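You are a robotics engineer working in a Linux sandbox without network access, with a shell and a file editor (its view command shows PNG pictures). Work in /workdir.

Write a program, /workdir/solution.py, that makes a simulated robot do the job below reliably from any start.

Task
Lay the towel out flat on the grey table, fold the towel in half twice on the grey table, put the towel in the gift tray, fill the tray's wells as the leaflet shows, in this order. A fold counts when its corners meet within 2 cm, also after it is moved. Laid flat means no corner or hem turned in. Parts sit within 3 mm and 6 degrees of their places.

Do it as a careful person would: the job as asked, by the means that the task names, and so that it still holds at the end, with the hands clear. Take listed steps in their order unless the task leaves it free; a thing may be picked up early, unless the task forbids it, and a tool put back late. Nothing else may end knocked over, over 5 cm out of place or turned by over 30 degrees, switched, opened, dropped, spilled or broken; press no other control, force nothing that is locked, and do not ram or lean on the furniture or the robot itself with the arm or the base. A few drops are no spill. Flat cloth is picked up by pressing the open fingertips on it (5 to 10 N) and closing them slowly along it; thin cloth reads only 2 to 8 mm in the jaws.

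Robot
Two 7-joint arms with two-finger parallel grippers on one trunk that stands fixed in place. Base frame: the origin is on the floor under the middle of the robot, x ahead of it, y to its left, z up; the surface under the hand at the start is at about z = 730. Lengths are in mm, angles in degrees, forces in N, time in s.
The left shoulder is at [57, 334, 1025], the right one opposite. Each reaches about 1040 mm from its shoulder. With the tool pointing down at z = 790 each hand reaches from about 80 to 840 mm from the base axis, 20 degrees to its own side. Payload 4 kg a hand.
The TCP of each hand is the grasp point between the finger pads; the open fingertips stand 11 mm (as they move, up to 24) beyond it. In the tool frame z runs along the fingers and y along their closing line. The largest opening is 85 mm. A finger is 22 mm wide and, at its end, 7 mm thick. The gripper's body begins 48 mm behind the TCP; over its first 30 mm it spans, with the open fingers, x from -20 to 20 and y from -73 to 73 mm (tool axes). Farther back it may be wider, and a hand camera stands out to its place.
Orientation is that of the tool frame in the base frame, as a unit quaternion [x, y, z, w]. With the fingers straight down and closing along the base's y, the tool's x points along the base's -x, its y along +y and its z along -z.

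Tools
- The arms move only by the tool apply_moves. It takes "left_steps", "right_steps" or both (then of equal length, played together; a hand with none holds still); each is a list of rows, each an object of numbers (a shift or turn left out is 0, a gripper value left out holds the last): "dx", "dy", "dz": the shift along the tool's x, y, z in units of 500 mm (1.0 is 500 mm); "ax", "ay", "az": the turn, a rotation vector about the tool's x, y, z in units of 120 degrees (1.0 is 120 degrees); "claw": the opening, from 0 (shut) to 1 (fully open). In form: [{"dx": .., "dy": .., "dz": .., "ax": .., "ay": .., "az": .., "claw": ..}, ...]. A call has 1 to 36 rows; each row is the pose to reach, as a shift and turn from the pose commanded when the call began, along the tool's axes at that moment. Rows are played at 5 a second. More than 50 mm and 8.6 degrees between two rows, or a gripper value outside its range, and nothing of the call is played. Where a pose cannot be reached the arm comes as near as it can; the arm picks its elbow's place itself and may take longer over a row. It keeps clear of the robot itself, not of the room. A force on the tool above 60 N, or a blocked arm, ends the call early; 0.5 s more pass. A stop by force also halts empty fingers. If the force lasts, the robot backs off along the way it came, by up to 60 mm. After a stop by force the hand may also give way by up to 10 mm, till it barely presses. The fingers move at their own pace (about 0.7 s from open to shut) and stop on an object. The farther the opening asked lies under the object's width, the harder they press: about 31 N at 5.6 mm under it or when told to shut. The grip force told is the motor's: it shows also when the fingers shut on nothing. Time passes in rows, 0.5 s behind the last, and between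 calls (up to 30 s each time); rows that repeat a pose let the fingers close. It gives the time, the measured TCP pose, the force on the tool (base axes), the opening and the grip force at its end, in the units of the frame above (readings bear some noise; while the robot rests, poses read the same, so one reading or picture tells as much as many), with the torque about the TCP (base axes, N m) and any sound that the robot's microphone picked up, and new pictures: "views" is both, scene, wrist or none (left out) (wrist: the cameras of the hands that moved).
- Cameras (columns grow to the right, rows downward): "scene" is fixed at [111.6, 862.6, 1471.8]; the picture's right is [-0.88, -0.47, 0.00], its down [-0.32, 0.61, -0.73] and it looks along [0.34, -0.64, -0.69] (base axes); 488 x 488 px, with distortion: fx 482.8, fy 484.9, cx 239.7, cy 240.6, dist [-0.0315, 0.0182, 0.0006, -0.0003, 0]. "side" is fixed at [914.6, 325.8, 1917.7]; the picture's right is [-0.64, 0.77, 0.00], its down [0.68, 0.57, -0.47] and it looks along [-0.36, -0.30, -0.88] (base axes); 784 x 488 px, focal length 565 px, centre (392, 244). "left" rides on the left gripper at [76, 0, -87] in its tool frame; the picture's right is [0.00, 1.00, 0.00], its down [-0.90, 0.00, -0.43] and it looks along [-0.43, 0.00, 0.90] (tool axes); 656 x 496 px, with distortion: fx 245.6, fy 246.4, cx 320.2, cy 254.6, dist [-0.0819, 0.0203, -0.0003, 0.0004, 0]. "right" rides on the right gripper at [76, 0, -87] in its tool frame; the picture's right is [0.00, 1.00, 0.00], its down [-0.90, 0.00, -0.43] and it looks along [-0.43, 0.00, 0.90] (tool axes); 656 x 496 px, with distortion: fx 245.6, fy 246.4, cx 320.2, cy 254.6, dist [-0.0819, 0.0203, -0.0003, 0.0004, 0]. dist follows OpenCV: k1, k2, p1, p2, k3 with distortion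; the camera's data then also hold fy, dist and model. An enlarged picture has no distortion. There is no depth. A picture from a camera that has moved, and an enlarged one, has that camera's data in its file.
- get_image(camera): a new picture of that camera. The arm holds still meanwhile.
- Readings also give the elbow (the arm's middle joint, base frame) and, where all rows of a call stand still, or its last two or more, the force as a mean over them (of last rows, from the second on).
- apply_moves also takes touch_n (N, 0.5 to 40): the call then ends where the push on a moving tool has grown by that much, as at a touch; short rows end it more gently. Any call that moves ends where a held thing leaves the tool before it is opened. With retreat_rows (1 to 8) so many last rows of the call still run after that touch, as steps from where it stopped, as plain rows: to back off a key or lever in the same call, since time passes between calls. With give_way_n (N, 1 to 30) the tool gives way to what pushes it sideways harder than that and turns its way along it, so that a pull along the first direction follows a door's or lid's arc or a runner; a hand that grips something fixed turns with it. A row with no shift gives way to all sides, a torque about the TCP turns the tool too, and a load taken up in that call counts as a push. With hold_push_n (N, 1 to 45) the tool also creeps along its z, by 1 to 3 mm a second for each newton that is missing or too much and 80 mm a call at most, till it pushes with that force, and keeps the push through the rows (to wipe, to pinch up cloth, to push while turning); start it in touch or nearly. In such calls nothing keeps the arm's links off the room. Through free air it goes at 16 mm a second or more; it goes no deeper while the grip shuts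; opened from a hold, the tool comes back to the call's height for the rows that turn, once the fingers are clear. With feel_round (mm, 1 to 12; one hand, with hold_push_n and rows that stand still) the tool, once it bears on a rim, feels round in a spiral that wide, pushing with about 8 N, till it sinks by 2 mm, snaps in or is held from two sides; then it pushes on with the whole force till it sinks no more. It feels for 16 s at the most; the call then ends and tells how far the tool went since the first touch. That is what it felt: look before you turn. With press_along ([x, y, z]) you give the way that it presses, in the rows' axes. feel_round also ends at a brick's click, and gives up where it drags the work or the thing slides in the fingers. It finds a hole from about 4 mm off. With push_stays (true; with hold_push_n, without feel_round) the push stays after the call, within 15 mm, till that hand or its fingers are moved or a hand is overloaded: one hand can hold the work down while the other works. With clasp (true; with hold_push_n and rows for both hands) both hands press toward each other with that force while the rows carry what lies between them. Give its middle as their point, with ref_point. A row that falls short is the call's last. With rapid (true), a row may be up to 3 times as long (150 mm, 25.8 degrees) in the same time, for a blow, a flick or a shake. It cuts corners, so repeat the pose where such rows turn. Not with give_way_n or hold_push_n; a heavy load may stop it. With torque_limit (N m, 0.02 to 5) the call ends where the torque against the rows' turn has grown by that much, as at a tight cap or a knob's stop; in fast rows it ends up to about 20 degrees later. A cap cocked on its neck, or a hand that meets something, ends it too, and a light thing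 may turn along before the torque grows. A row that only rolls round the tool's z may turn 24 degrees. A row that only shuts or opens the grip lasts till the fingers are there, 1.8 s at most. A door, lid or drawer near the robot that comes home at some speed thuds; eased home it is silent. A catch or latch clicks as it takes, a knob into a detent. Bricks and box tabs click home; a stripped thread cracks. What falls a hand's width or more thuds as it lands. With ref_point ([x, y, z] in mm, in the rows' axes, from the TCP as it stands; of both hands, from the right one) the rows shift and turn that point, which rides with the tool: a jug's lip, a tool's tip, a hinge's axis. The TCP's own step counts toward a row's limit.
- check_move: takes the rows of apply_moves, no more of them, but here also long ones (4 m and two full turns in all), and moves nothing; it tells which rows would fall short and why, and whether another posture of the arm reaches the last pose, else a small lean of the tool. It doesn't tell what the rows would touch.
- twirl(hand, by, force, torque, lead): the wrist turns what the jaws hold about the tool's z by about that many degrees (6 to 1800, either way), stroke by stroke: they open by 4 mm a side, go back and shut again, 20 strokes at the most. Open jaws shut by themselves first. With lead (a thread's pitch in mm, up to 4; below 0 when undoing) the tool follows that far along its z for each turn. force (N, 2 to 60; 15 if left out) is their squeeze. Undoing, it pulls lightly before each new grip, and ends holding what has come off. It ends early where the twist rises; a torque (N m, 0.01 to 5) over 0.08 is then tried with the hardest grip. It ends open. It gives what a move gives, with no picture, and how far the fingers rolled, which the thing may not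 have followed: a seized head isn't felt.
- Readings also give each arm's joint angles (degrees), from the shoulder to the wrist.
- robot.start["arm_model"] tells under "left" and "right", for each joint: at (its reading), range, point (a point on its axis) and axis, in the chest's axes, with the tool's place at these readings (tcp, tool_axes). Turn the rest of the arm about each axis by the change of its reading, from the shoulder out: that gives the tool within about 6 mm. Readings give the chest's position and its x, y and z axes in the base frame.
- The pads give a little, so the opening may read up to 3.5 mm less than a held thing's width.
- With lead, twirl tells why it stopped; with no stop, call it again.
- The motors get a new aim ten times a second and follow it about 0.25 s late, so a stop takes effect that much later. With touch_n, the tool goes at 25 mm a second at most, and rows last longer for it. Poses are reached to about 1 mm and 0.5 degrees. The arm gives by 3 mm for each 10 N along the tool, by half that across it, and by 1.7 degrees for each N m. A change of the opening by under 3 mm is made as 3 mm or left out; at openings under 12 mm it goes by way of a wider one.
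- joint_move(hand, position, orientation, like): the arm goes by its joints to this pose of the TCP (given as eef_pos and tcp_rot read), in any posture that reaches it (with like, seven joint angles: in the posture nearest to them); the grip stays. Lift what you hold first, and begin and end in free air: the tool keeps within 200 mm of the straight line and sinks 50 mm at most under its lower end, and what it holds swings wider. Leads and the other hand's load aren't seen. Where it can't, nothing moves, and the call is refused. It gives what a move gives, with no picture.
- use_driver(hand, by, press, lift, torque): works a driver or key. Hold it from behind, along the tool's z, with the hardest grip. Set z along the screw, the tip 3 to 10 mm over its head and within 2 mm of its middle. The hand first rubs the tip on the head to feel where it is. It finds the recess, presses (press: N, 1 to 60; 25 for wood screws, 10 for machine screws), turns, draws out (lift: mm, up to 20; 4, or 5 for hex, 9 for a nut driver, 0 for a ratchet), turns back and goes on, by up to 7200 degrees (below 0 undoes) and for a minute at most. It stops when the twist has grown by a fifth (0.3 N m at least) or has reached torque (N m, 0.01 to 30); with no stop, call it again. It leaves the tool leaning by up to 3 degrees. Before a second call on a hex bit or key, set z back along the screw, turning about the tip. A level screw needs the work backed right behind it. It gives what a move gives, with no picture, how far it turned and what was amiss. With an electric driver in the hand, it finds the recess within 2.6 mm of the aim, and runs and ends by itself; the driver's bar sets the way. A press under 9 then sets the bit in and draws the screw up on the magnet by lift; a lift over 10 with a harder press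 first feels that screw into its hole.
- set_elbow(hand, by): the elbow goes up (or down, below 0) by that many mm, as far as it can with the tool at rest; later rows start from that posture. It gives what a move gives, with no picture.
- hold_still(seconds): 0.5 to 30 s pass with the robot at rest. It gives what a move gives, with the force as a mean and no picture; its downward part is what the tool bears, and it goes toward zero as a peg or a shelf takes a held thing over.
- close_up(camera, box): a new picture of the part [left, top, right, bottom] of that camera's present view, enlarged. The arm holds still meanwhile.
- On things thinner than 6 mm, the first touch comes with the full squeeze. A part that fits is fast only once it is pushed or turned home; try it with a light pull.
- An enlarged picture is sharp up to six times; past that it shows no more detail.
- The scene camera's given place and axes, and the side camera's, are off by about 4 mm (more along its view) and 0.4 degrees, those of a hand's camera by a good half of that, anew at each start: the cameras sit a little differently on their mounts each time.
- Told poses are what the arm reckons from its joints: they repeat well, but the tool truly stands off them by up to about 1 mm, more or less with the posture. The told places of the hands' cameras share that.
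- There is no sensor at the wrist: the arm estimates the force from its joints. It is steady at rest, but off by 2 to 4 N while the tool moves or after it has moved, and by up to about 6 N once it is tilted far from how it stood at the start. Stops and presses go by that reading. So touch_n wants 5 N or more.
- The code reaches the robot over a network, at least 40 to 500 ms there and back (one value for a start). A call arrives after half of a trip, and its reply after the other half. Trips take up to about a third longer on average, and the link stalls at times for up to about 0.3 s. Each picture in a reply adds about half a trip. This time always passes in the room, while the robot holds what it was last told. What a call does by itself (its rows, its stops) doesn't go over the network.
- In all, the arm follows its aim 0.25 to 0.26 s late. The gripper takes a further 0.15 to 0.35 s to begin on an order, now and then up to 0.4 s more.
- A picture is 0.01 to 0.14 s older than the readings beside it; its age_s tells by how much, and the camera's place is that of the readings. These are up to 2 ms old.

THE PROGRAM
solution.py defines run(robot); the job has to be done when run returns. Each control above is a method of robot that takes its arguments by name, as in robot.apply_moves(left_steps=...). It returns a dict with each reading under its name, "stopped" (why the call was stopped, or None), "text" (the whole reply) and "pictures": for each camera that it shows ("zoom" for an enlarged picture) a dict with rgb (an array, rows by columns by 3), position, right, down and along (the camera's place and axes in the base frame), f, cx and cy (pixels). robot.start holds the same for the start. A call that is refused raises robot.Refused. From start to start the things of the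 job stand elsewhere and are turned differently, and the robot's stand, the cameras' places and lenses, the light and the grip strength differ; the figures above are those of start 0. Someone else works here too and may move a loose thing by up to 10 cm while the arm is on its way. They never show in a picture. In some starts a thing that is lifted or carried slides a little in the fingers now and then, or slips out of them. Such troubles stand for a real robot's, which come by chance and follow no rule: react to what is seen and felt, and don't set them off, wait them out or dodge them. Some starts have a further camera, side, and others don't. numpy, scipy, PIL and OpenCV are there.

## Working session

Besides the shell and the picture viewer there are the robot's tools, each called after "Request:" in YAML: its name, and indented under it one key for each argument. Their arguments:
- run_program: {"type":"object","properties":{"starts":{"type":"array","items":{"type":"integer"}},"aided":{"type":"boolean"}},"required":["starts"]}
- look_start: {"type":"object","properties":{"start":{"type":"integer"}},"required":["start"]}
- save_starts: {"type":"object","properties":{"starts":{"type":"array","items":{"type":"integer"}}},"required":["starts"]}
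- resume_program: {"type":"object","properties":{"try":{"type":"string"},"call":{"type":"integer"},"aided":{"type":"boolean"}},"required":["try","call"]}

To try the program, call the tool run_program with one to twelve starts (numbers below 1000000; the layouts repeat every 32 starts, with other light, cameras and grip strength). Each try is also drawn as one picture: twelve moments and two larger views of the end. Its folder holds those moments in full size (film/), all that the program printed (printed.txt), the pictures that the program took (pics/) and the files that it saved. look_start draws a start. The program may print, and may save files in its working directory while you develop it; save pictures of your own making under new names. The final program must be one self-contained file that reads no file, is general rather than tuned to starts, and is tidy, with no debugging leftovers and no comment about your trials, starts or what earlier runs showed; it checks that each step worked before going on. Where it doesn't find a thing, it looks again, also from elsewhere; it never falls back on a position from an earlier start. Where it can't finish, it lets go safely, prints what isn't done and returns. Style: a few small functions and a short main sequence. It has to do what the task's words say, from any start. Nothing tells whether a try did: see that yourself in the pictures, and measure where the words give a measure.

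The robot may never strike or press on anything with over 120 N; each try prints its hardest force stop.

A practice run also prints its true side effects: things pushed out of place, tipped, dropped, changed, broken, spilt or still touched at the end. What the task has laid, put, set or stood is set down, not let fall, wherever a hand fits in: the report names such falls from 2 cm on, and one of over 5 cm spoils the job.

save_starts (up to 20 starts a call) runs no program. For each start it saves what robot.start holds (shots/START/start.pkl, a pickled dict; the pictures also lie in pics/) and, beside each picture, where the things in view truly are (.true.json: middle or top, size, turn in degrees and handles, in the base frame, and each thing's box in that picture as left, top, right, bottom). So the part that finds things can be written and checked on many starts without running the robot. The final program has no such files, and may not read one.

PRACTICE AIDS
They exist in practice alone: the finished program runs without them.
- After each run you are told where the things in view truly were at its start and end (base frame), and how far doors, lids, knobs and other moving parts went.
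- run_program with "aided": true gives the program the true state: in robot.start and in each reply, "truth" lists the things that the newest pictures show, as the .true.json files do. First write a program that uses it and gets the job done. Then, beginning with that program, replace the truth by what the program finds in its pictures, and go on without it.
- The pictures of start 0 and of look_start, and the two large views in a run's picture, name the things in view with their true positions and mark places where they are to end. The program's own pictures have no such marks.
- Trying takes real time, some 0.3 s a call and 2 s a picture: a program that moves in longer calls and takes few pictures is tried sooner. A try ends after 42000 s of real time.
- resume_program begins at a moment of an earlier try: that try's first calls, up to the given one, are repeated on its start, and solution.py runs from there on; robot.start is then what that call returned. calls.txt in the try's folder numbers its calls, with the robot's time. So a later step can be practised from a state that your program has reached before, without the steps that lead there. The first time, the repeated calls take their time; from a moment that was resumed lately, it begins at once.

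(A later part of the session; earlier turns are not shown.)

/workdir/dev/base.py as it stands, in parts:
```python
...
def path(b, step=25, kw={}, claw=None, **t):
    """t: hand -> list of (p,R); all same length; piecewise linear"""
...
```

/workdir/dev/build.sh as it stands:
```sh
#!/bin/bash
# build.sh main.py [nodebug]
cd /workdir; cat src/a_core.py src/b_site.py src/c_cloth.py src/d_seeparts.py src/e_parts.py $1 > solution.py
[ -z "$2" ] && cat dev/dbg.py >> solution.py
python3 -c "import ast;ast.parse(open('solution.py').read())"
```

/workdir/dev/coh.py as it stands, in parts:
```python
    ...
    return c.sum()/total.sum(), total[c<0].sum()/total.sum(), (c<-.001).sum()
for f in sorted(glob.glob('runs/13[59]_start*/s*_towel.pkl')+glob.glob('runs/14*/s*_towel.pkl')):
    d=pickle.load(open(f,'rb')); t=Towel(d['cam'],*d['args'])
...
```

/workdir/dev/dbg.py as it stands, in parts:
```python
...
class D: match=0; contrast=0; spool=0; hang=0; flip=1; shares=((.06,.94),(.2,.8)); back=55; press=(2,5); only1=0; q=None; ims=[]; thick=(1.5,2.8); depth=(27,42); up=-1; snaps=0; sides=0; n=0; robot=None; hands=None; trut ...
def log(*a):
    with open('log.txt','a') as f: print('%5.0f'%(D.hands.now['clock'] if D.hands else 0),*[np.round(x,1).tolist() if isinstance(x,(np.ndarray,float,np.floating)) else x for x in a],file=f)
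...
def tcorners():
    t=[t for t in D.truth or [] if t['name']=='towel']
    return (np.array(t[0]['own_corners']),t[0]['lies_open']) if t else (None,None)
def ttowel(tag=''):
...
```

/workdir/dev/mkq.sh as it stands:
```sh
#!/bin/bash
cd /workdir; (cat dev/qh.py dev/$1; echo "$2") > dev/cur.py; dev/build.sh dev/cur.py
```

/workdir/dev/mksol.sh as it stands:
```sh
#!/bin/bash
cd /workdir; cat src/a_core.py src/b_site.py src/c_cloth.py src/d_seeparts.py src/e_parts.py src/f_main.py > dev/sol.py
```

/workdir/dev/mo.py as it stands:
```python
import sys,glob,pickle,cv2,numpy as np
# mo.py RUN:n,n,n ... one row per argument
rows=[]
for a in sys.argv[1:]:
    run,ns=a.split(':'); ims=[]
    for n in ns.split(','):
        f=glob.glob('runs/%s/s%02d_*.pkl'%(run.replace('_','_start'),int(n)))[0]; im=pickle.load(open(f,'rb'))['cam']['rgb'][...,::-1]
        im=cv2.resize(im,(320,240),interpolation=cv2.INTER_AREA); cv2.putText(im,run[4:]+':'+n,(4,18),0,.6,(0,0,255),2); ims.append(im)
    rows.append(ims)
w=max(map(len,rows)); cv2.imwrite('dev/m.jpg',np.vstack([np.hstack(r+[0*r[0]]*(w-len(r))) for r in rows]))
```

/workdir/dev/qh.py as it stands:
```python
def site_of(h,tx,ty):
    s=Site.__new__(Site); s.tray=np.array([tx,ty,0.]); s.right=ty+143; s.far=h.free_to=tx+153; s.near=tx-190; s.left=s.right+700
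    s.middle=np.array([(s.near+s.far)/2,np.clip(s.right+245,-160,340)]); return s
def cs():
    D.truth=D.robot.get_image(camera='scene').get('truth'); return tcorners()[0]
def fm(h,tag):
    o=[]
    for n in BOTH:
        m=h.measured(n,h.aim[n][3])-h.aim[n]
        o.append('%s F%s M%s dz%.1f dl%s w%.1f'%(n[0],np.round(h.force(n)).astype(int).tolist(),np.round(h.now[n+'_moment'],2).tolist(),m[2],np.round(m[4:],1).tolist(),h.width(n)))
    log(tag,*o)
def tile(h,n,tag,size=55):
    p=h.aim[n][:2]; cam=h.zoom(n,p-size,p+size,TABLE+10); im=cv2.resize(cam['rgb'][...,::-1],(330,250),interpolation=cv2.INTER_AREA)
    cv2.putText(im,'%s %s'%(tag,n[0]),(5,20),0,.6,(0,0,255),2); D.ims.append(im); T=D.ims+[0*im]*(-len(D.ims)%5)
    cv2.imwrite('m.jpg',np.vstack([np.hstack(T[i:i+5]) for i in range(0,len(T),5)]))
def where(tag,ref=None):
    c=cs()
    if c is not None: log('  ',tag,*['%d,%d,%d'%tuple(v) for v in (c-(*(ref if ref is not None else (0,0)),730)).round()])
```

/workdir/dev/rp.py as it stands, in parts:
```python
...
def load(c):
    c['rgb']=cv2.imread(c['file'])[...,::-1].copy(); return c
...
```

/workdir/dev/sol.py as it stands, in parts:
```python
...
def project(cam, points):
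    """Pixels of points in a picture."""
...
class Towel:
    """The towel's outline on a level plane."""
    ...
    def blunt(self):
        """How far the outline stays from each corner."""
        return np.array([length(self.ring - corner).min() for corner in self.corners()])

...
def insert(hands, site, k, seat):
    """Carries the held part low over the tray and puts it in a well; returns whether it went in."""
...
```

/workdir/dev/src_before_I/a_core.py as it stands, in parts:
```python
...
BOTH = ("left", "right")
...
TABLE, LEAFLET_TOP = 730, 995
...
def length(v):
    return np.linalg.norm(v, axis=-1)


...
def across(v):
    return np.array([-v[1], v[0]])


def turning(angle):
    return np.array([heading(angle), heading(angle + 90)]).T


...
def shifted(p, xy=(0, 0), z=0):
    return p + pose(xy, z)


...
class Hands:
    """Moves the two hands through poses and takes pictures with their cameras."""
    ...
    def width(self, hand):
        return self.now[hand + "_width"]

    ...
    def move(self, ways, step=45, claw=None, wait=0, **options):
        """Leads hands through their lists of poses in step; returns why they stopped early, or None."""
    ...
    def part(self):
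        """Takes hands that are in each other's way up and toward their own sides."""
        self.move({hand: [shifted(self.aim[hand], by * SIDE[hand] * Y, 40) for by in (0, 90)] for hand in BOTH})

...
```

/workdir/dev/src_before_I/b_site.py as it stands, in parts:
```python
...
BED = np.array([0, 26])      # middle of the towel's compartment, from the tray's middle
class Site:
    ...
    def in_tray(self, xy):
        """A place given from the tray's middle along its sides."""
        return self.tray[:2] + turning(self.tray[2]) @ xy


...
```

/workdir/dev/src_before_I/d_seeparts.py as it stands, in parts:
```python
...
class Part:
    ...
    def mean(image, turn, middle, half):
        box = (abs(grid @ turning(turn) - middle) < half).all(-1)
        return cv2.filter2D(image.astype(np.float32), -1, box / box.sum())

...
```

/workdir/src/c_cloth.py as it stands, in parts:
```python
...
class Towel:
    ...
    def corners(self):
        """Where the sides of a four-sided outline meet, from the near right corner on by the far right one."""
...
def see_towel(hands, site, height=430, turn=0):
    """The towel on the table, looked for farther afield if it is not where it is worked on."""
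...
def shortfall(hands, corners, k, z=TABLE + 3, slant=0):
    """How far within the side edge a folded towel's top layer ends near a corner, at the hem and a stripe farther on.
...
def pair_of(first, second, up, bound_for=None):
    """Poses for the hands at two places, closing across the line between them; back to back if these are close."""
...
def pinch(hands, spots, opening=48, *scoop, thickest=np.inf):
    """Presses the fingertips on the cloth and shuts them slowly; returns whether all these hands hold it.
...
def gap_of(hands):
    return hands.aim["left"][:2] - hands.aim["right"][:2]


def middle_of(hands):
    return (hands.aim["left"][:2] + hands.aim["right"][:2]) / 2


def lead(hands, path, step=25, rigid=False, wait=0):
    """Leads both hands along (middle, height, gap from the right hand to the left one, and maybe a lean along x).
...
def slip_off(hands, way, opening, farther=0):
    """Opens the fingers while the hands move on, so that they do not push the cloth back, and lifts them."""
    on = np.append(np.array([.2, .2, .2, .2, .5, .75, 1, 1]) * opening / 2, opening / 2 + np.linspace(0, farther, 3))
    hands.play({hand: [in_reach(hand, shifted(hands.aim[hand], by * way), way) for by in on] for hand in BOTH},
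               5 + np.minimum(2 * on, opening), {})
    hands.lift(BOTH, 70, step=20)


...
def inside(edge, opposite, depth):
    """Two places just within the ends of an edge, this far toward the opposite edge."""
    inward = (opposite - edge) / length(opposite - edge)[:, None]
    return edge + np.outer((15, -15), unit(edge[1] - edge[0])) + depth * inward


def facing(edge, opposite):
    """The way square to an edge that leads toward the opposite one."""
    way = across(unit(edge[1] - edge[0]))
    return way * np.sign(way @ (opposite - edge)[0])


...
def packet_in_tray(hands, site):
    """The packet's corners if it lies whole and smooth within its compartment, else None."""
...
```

View /workdir/dev/m.jpg

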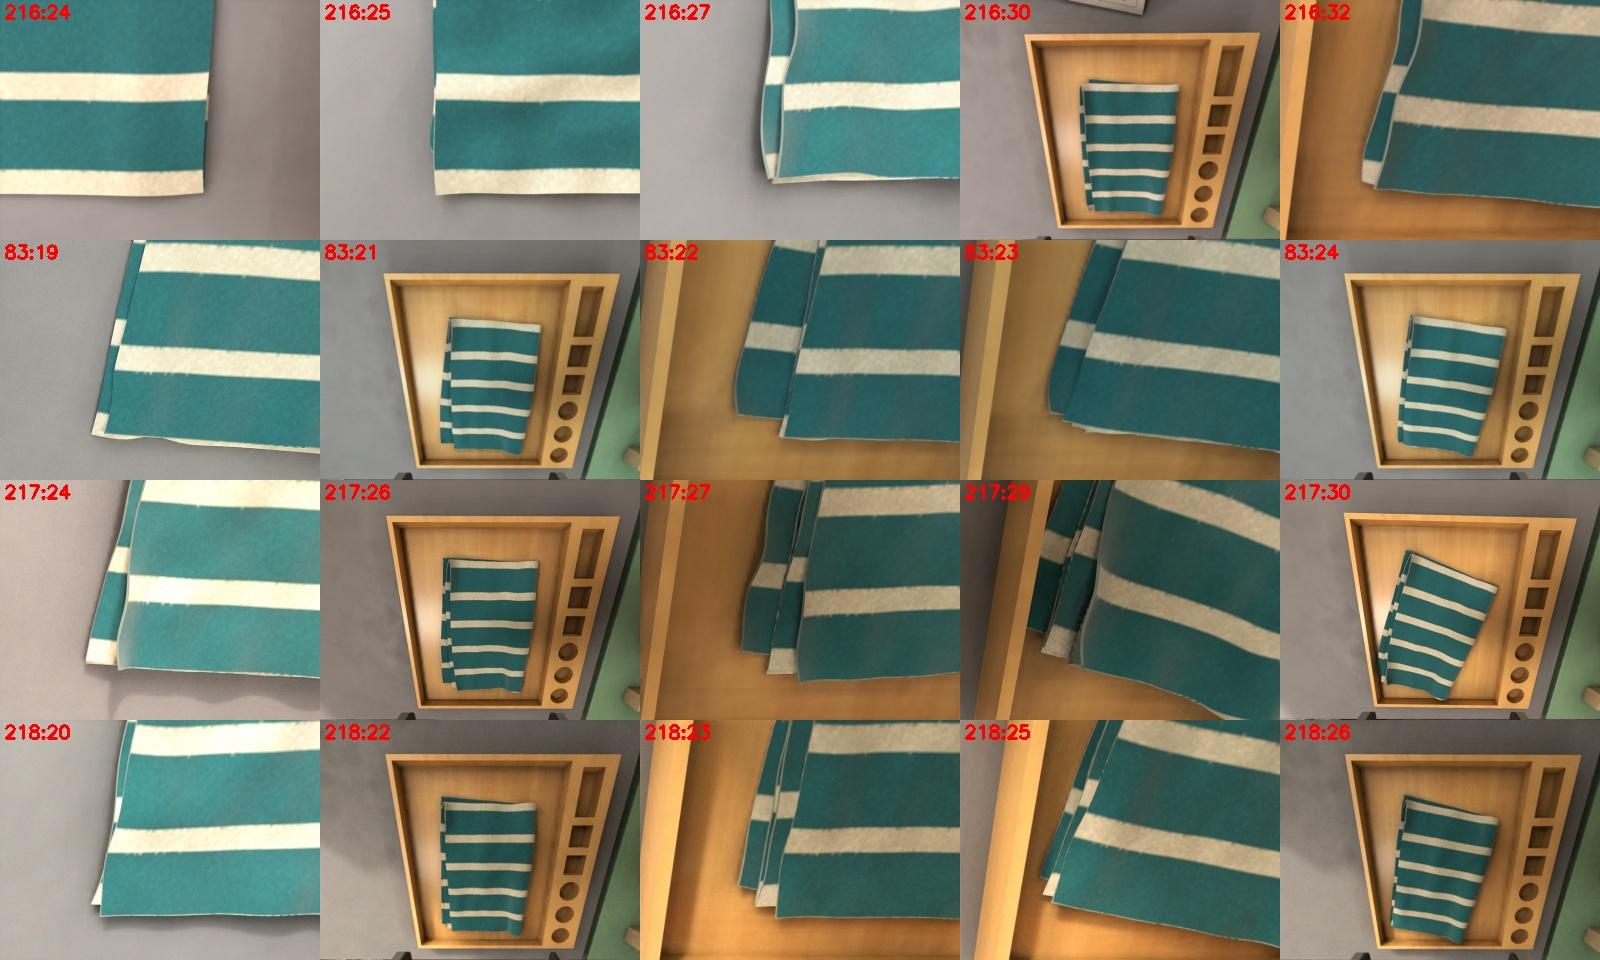

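```bash
cd /workdir; cat > dev/q8.py <<'E'
def lay4(tag):
    c=cs()
    if c is None: return log(tag,'none')
    if not hasattr(D,'o'): D.o=np.argsort(c[:,2])
    c=c[D.o]; log('  ',tag,*['%d,%d,%d'%tuple(v) for v in (c-(*c[0,:2],730)).round()],'max %d'%max(length(a-b) for a in c for b in c),'y%d'%c[0,1],'w %.1f %.1f'%(D.hands.width('left'),D.hands.width('right')))
def carry(h,site,depth=56,up=.5,opening=68,lower=3.5,end=((20,30),(0,19)),off=None,pics=True):
    crease, hems = see_towel(h, site).corners()[np.array([[0, 1], [3, 2]])]; lay4('0')
    goal, way = site.in_tray(BED - (10, 42)), turning(site.tray[2]) @ -Y
    spots=pair_of(*inside(crease, hems, depth), up, goal); near=min(BOTH,key=lambda n:spots[n][0])
    T=lambda t:(lay4(t),pics and tile(h,near,t,50))
    pinch(h, spots, opening, facing(crease, hems), lower); T('pinch')
    start, gap = middle_of(h), gap_of(h)
    square = length(gap) * across(way) * np.sign(across(way) @ gap)
    lead(h,[(start + 12 * way, 30, gap), (start + 40 * way, 62, gap)],15,rigid=True); T('up')
    lead(h,[(goal - back * way, up, square) for back, up in ((170, 62), (110, 62), (50, 48),*end)],15,rigid=True); T('there')
    if off: slip_off(h,way,*off)
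    else:
        h.move({hand: h.aim[hand] for hand in BOTH}, claw=70, wait=2); T('open')
        h.move({hand: shifted(h.aim[hand], z=90) for hand in BOTH}, step=20)
    T('free'); h.part()
    q=packet_in_tray(h,site)
    if q is not None: shortfall(h,q,3,TABLE+7,.5)
def run(robot):
    h=Hands(robot); site=site_of(h,*SITE); D.folding=1; carry(h,site,**ARGS)
E
dev/mkq.sh q8.py "SITE=(575,-275); ARGS={}"; sed -n 150,157p runs/159_start83/calls.txt
```

```text
150 341.5 s apply_moves
151 341.7 s get_image
152 344.2 s apply_moves
153 344.5 s close_up
154 347.2 s apply_moves
155 347.5 s close_up
156 354.7 s apply_moves
157 356.8 s apply_moves
```

Request:
resume_program:
  try: "159_start83"
  call: 153
  aided: true

```text
start 83: the program ran to its end; ended at 396 s after 29 calls; force stops 0; side effects: none; picture: runs/160_start83/film.png
truly, at the start (base frame, mm): towel middle [655.0, 48.0, 754.0], its own corners [[632.0, 175.0, 731.0], [611.0, 33.0, 731.0], [566.0, -81.0, 736.0], [753.0, 91.0, 749.0]], 21% lying open; grey table top [715.0, 55.0, 730.0], turned -90.0 degrees; gift tray top [575.0, -249.0, 735.0], turned -90.0 degrees; cedar block middle [525.0, 372.0, 752.0], turned -154.0 degrees; cedar block middle [676.0, 504.0, 752.0], turned -70.0 degrees; soap bar middle [816.0, 382.0, 752.0], turned -81.0 degrees; teal mending spool middle [702.0, 414.0, 753.0], turned 175.0 degrees; yellow mending spool middle [493.0, 306.0, 753.0], turned -145.0 degrees; cream mending spool middle [536.0, 515.0, 753.0], turned -84.0 degrees; gift tray middle [575.0, -275.0, 745.0], turned -90.0 degrees
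truly, at the end (base frame, mm): towel middle [563.0, -262.0, 741.0], its own corners [[463.0, -206.0, 737.0], [473.0, -185.0, 740.0], [465.0, -195.0, 745.0], [463.0, -194.0, 738.0]], 24% lying open; grey table top [715.0, 55.0, 730.0], turned -90.0 degrees; gift tray top [575.0, -249.0, 735.0], turned -90.0 degrees; cedar block middle [604.0, 455.0, 752.0], turned -146.0 degrees; cedar block middle [676.0, 504.0, 752.0], turned -70.0 degrees; soap bar middle [816.0, 382.0, 752.0], turned -81.0 degrees; teal mending spool middle [739.0, 455.0, 753.0], turned 178.0 degrees; yellow mending spool middle [469.0, 456.0, 753.0], turned -125.0 degrees; cream mending spool middle [536.0, 515.0, 753.0], turned -84.0 degrees; gift tray middle [575.0, -275.0, 745.0], turned -90.0 degrees; gift tray leaflet middle [883.0, -94.0, 863.0], turned -77.0 degrees
```

```bash
cd /workdir; cut -c1-120 runs/160*/log.txt
```

```text
  347 s01_towel #3 share 0.26 sides [215, 148, 207, 147] blunt 5 open 0.26 0,4 -2,-6 3,-4 -2,6 max 11
  347    0 0,0,1 0,-11,4 5,-9,4 2,-2,9 max 11 y240 w 85.2 85.2
  364   pinch l(488,148) lean 13 w 7.7 F 9 r(669,138) lean 14 w 6.5 F 2
  364    pinch 0,0,1 1,-11,4 5,-9,4 2,-1,8 max 11 y240 w 7.7 6.5
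  368    up 0,0,1 0,-13,3 4,-9,3 0,-2,7 max 13 y173 w 6.5 6.0
  375    there 0,0,7 0,-13,7 9,9,9 1,-1,14 max 23 y-199 w 6.5 6.0
  379    open 0,0,8 0,-12,7 10,9,10 2,-1,15 max 23 y-194 w 70.4 70.4
  381    free 0,0,8 0,-12,7 10,9,10 2,-1,15 max 23 y-194 w 70.4 70.4
  392 s02_towel #27 share 0.24 sides [215, 127, 203, 145] blunt 16 open 0.24 -1,0 7,10 -3,1 -3,-11 max 23
  395   short s03 3 22/17 true -3,18,15 3,7,10 -5,17,8 -4,29,7 max 23
  395 END real 867
```

View /workdir/runs/160_start83/m.jpg

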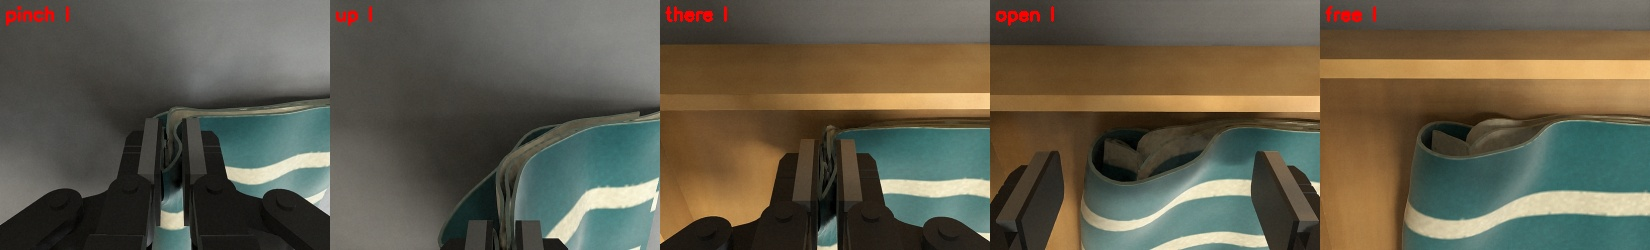

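```bash
cd /workdir; cat > dev/tr.py <<'E'
import re,glob,sys,pickle,numpy as np
def C(d,name):
    t=[t for t in pickle.load(open(d+name+'.pkl','rb'))['truth'] or [] if t['name']=='towel']; return np.array(t[0]['own_corners']) if t else None
for f in sorted(sum([glob.glob('runs/%s*/log.txt'%r) for r in sys.argv[1:]],[])):
    d=f[:-7]; L=open(f).read().split('\n')
    for i,l in enumerate(L):
        if ' even ' in l or 'packet True' in l:
            rest=L[i+1:i+9]; k=[j for j,x in enumerate(rest) if 'pinch l' in x and ' r(' in x]
            if not k: continue
            a=[x for x in rest[:k[0]] if '_towel' in x]; b=[x for x in rest[k[0]:] if '_towel' in x]
            if not a or not b: continue
            A,B=C(d,a[-1].split()[1]),C(d,b[0].split()[1])
            if A is None or B is None or B[:,1].mean()>A[:,1].mean()-200: continue
            j=[x for x in L[:i] if 'C over' in x]
            if j:
                o=np.array([[int(v) for v in p.split(',')] for p in j[-1].split()[3:7]]); held=np.argsort(o[:,1])[:2]
            else: held=np.argsort(-A[:,2])[:2]
            l4=held[A[held,2].argmax()]; l3=held[held!=l4][0]; l1=(2*l4-l3)%4; l2=6-l1-l3-l4; o=[l1,l2,l3,l4]
            ya,yb=A[o,1]-A[l4,1],B[o,1]-B[l4,1]; xa,xb=A[o,0]-A[l4,0],B[o,0]-B[l4,0]
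            m=re.findall(r'(\w)\((\d+),(-?\d+)\) lean (\d+) w ([\d.]+) F (-?\d+)',rest[k[0]]); m.sort(key=lambda t:int(t[1]))
            print(d[5:8],d[14:-1],'pre',ya[:3].astype(int),'dy',(yb-ya)[:3].astype(int),'dx',(xb-xa)[:3].astype(int),*['%s%s,%s l%s w%s F%s'%t for t in m])
E
python3 dev/tr.py 135 139 14[0-5] 159 | tr -s ' '
```

```text
135 64 pre [10 9 7] dy [16 17 6] dx [ 9 10 4] l389,130 l0 w11.6 F7 r571,143 l0 w6.9 F2
135 65 pre [13 11 11] dy [10 2 1] dx [ 4 -1 0] l388,57 l0 w8.0 F6 r568,38 l0 w7.6 F3
135 73 pre [-13 -14 5] dy [16 12 10] dx [1 1 3] l282,10 l0 w7.5 F6 r462,-1 l0 w9.6 F6
135 78 pre [ -8 -11 4] dy [10 9 6] dx [4 6 6] l394,44 l0 w13.6 F6 r576,42 l0 w6.8 F4
135 81 pre [-6 -9 -8] dy [3 3 6] dx [-6 -8 3] l338,-42 l0 w8.6 F7 r517,-38 l0 w6.2 F6
139 115 pre [ 8 6 -4] dy [3 5 0] dx [-3 -2 2] l474,145 l8 w6.2 F6 r657,129 l10 w8.6 F4
139 66 pre [-2 -3 1] dy [29 10 7] dx [10 4 6] r429,295 l5 w10.4 F4 l611,275 l0 w6.9 F3
139 68 pre [ 3 4 -1] dy [4 3 4] dx [3 3 5] l398,96 l0 w8.4 F11 r575,74 l0 w7.8 F5
139 72 pre [ 8 11 11] dy [ 0 0 -2] dx [2 3 4] l341,-5 l0 w8.8 F6 r522,-5 l0 w7.6 F3
139 74 pre [148 150 141] dy [-125 -124 -127] dx [59 61 67] l388,38 l0 w7.2 F4 r567,39 l0 w6.0 F5
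139 76 pre [-8 1 12] dy [36 1 4] dx [13 -3 3] l274,-1 l0 w12.8 F5 r454,-27 l0 w6.8 F5
139 79 pre [6 7 7] dy [6 6 4] dx [0 3 3] l326,-63 l0 w8.9 F6 r503,-57 l0 w8.1 F3
139 82 pre [7 6 8] dy [22 7 6] dx [13 5 4] l283,-34 l0 w6.7 F6 r464,-39 l0 w7.1 F8
159 200 pre [ 5 6 11] dy [4 4 1] dx [0 1 0] l327,4 l0 w8.0 F9 r507,-22 l0 w7.2 F4
159 210 pre [-3 3 2] dy [ 2 -3 -1] dx [-6 -4 -4] l279,-61 l0 w9.7 F7 r456,-57 l0 w6.8 F6
159 216 pre [-10 -23 -7] dy [ 7 14 -3] dx [ 2 4 -4] l394,46 l0 w10.4 F5 r574,53 l0 w6.4 F6
159 217 pre [-1 9 10] dy [27 1 0] dx [10 1 1] l387,40 l0 w6.1 F6 r567,36 l0 w7.2 F5
159 218 pre [-5 -1 4] dy [24 9 4] dx [9 1 0] l345,80 l0 w6.8 F8 r525,83 l0 w6.8 F6
159 219 pre [-4 -3 -8] dy [ 4 4 -5] dx [-1 -2 -1] l393,37 l0 w10.8 F5 r576,36 l0 w8.0 F8
159 222 pre [19 18 24] dy [24 8 2] dx [16 4 0] l247,39 l0 w11.5 F8 r428,16 l0 w8.9 F9
159 74 pre [2 7 9] dy [ 2 -1 -2] dx [-1 -1 0] l384,46 l0 w9.6 F9 r563,33 l0 w7.6 F6
159 76 pre [-1 -1 7] dy [12 11 3] dx [5 6 7] l286,-41 l0 w11.6 F7 r464,-34 l0 w9.2 F8
159 83 pre [-7 -9 2] dy [30 6 -3] dx [ 8 -1 0] l487,148 l13 w8.0 F8 r670,138 l13 w6.0 F3
```

```bash
cd /workdir; python3 - <<'E'
s=open('dev/q8.py').read()
s=s.replace("T=lambda t:(lay4(t),pics and tile(h,near,t,50))","T=lambda t:(t in('pinch','free') and lay4(t),t in('pinch','up','free') and tile(h,near,t,45))")
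s=s.replace("; h.part()\n    q=packet_in_tray(h,site)\n    if q is not None: shortfall(h,q,3,TABLE+7,.5)","")
s=s.replace("D.o=np.argsort(c[:,2])","D.o=np.array(ORDER)").replace("(*c[0,:2],730)","(*c[3,:2],730)")
open('dev/q8.py','w').write(s)
E
dev/mkq.sh q8.py "SITE=(575,-275); ORDER=[1,0,3,2]; ARGS=dict(depth=40,opening=52)"
```

```text
(no output)
```

Request:
resume_program:
  try: "159_start83"
  call: 153
  aided: true

```text
start 83: the program ran to its end; ended at 379 s after 18 calls; force stops 0; side effects: none; picture: runs/161_start83/film.png
truly, at the start (base frame, mm): towel middle [655.0, 48.0, 754.0], its own corners [[632.0, 175.0, 731.0], [611.0, 33.0, 731.0], [566.0, -81.0, 736.0], [753.0, 91.0, 749.0]], 21% lying open; grey table top [715.0, 55.0, 730.0], turned -90.0 degrees; gift tray top [575.0, -249.0, 735.0], turned -90.0 degrees; cedar block middle [525.0, 372.0, 752.0], turned -154.0 degrees; cedar block middle [676.0, 504.0, 752.0], turned -70.0 degrees; soap bar middle [816.0, 382.0, 752.0], turned -81.0 degrees; teal mending spool middle [702.0, 414.0, 753.0], turned 175.0 degrees; yellow mending spool middle [493.0, 306.0, 753.0], turned -145.0 degrees; cream mending spool middle [536.0, 515.0, 753.0], turned -84.0 degrees; gift tray middle [575.0, -275.0, 745.0], turned -90.0 degrees
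truly, at the end (base frame, mm): towel middle [569.0, -243.0, 740.0], its own corners [[479.0, -164.0, 739.0], [482.0, -162.0, 738.0], [472.0, -171.0, 747.0], [477.0, -157.0, 739.0]], 26% lying open; grey table top [715.0, 55.0, 730.0], turned -90.0 degrees; gift tray top [575.0, -249.0, 735.0], turned -90.0 degrees; cedar block middle [604.0, 455.0, 752.0], turned -146.0 degrees; cedar block middle [676.0, 504.0, 752.0], turned -70.0 degrees; soap bar middle [816.0, 382.0, 752.0], turned -81.0 degrees; teal mending spool middle [739.0, 455.0, 753.0], turned 178.0 degrees; yellow mending spool middle [469.0, 456.0, 753.0], turned -125.0 degrees; cream mending spool middle [536.0, 515.0, 753.0], turned -84.0 degrees; gift tray middle [575.0, -275.0, 745.0], turned -90.0 degrees; stretcher middle [630.0, -532.0, 747.0], turned 0.0 degrees; hand wheel middle [450.0, -560.0, 761.0], turned 90.0 degrees; gift tray leaflet middle [883.0, -94.0, 863.0], turned -77.0 degrees; loom beam middle [624.0, -590.0, 743.0], turned -90.0 degrees; thumb nut middle [450.0, -630.0, 736.0], turned -90.0 degrees; cross rail middle [630.0, -648.0, 736.0], turned 0.0 degrees
```

```bash
cd /workdir; tail -n +2 runs/161*/log.txt | cut -c1-100; dev/mkq.sh q8.py "SITE=(575,-275); ORDER=[1,0,3,2]; ARGS=dict(depth=72,opening=84)"
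```

```text
  347    0 3,-7,4 -2,-9,4 -2,2,1 0,0,9 max 11 y231 w 85.2 85.2
  364   pinch l(487,132) lean 9 w 9.2 F 6 r(669,122) lean 10 w 10.9 F 3
  364    pinch 3,-7,4 -2,-9,4 -2,2,1 0,0,9 max 11 y233 w 9.2 10.9
  378    free 10,9,8 7,7,9 5,14,9 0,0,17 max 16 y-162 w 70.7 70.0
  378 END real 124
```

Request:
resume_program:
  try: "159_start83"
  call: 153
  aided: true

```text
start 83: the program ran to its end; ended at 380 s after 18 calls; force stops 0; side effects: none; picture: runs/162_start83/film.png
truly, at the start (base frame, mm): towel middle [655.0, 48.0, 754.0], its own corners [[632.0, 175.0, 731.0], [611.0, 33.0, 731.0], [566.0, -81.0, 736.0], [753.0, 91.0, 749.0]], 21% lying open; grey table top [715.0, 55.0, 730.0], turned -90.0 degrees; gift tray top [575.0, -249.0, 735.0], turned -90.0 degrees; cedar block middle [525.0, 372.0, 752.0], turned -154.0 degrees; cedar block middle [676.0, 504.0, 752.0], turned -70.0 degrees; soap bar middle [816.0, 382.0, 752.0], turned -81.0 degrees; teal mending spool middle [702.0, 414.0, 753.0], turned 175.0 degrees; yellow mending spool middle [493.0, 306.0, 753.0], turned -145.0 degrees; cream mending spool middle [536.0, 515.0, 753.0], turned -84.0 degrees; gift tray middle [575.0, -275.0, 745.0], turned -90.0 degrees
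truly, at the end (base frame, mm): towel middle [563.0, -275.0, 741.0], its own corners [[458.0, -218.0, 740.0], [463.0, -217.0, 738.0], [466.0, -212.0, 745.0], [466.0, -202.0, 736.0]], 25% lying open; grey table top [715.0, 55.0, 730.0], turned -90.0 degrees; gift tray top [575.0, -249.0, 735.0], turned -90.0 degrees; cedar block middle [604.0, 455.0, 752.0], turned -146.0 degrees; cedar block middle [676.0, 504.0, 752.0], turned -70.0 degrees; soap bar middle [816.0, 382.0, 752.0], turned -81.0 degrees; teal mending spool middle [739.0, 455.0, 753.0], turned 178.0 degrees; yellow mending spool middle [469.0, 456.0, 753.0], turned -125.0 degrees; cream mending spool middle [536.0, 515.0, 753.0], turned -84.0 degrees; gift tray middle [575.0, -275.0, 745.0], turned -90.0 degrees; stretcher middle [630.0, -532.0, 747.0], turned 0.0 degrees; hand wheel middle [450.0, -560.0, 761.0], turned 90.0 degrees; gift tray leaflet middle [883.0, -94.0, 863.0], turned -77.0 degrees; loom beam middle [624.0, -590.0, 743.0], turned -90.0 degrees; thumb nut middle [450.0, -630.0, 736.0], turned -90.0 degrees; cross rail middle [630.0, -648.0, 736.0], turned 0.0 degrees
```

```bash
cd /workdir; tail -n +2 runs/162*/log.txt | cut -c1-100; python3 -c "
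import cv2,numpy as np
cv2.imwrite('dev/m.jpg',np.hstack([cv2.imread('runs/%d_start83/m.jpg'%r)[:,:990] for r in (161,162)]))"
```

```text
  347    0 3,-7,4 -2,-9,4 -2,2,1 0,0,9 max 11 y231 w 85.2 85.2
  364   pinch l(490,164) lean 15 w 7.1 F 5 r(670,154) lean 16 w 6.5 F 2
  364    pinch 2,-4,4 -2,-6,4 -1,6,1 0,0,8 max 12 y234 w 7.1 6.5
  379    free -3,-5,8 -8,-6,10 0,10,6 0,0,15 max 18 y-217 w 70.4 70.0
  379 END real 198
```

View /workdir/dev/m.jpg

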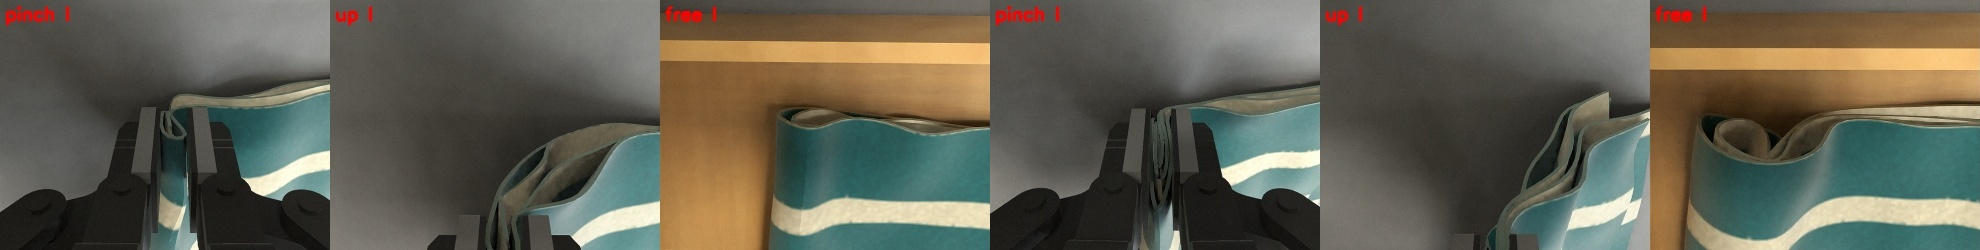

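```bash
cd /workdir; sed -i 's/BED - (10, 42))/BED - (10, 98-depth))/' dev/q8.py; dev/mkq.sh q8.py "SITE=(575,-275); ORDER=[1,0,3,2]; ARGS=dict(depth=68,opening=80,off=(44,24))"
```

```text
(no output)
```

Request:
resume_program:
  try: "159_start83"
  call: 153
  aided: true

```text
start 83: the program ran to its end; ended at 380 s after 18 calls; force stops 0; side effects: none; picture: runs/163_start83/film.png
truly, at the start (base frame, mm): towel middle [655.0, 48.0, 754.0], its own corners [[632.0, 175.0, 731.0], [611.0, 33.0, 731.0], [566.0, -81.0, 736.0], [753.0, 91.0, 749.0]], 21% lying open; grey table top [715.0, 55.0, 730.0], turned -90.0 degrees; gift tray top [575.0, -249.0, 735.0], turned -90.0 degrees; cedar block middle [525.0, 372.0, 752.0], turned -154.0 degrees; cedar block middle [676.0, 504.0, 752.0], turned -70.0 degrees; soap bar middle [816.0, 382.0, 752.0], turned -81.0 degrees; teal mending spool middle [702.0, 414.0, 753.0], turned 175.0 degrees; yellow mending spool middle [493.0, 306.0, 753.0], turned -145.0 degrees; cream mending spool middle [536.0, 515.0, 753.0], turned -84.0 degrees; gift tray middle [575.0, -275.0, 745.0], turned -90.0 degrees
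truly, at the end (base frame, mm): towel middle [567.0, -271.0, 741.0], its own corners [[473.0, -199.0, 739.0], [476.0, -199.0, 738.0], [469.0, -197.0, 746.0], [474.0, -186.0, 736.0]], 26% lying open; grey table top [715.0, 55.0, 730.0], turned -90.0 degrees; gift tray top [575.0, -250.0, 735.0], turned -90.0 degrees; cedar block middle [604.0, 455.0, 752.0], turned -146.0 degrees; cedar block middle [676.0, 504.0, 752.0], turned -70.0 degrees; soap bar middle [816.0, 382.0, 752.0], turned -81.0 degrees; teal mending spool middle [739.0, 455.0, 753.0], turned 178.0 degrees; yellow mending spool middle [469.0, 456.0, 753.0], turned -125.0 degrees; cream mending spool middle [536.0, 515.0, 753.0], turned -84.0 degrees; gift tray middle [575.0, -276.0, 745.0], turned -90.0 degrees; stretcher middle [630.0, -532.0, 747.0], turned 0.0 degrees; hand wheel middle [450.0, -560.0, 761.0], turned 90.0 degrees; loom beam middle [624.0, -590.0, 743.0], turned -90.0 degrees; gift tray leaflet middle [883.0, -94.0, 863.0], turned -77.0 degrees; thumb nut middle [450.0, -630.0, 736.0], turned -90.0 degrees; cross rail middle [630.0, -648.0, 736.0], turned 0.0 degrees
```

```bash
cd /workdir; tail -n +2 runs/163*/log.txt | cut -c1-100; python3 -c "
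import cv2,numpy as np
cv2.imwrite('dev/m.jpg',cv2.imread('runs/163_start83/m.jpg')[:,:990])"; sed -n 189,194p runs/159_start217/calls.txt
```

```text
  347    0 3,-7,4 -2,-9,4 -2,2,1 0,0,9 max 11 y231 w 85.2 85.2
  365   pinch l(489,160) lean 15 w 8.3 F 9 r(670,150) lean 16 w 11.2 F 2
  365    pinch 4,-6,3 -1,-9,3 -1,3,1 0,0,8 max 12 y232 w 8.3 11.2
  380    free 7,-2,8 4,-2,9 5,11,6 0,0,16 max 15 y-199 w 48.8 49.1
  380 END real 212
189 435.0 s get_image
190 437.9 s apply_moves
191 438.4 s close_up
192 441.2 s apply_moves
193 441.6 s close_up
194 448.5 s apply_moves
```

View /workdir/dev/m.jpg

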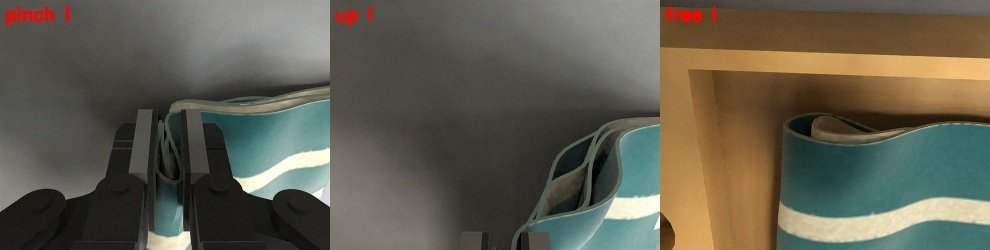

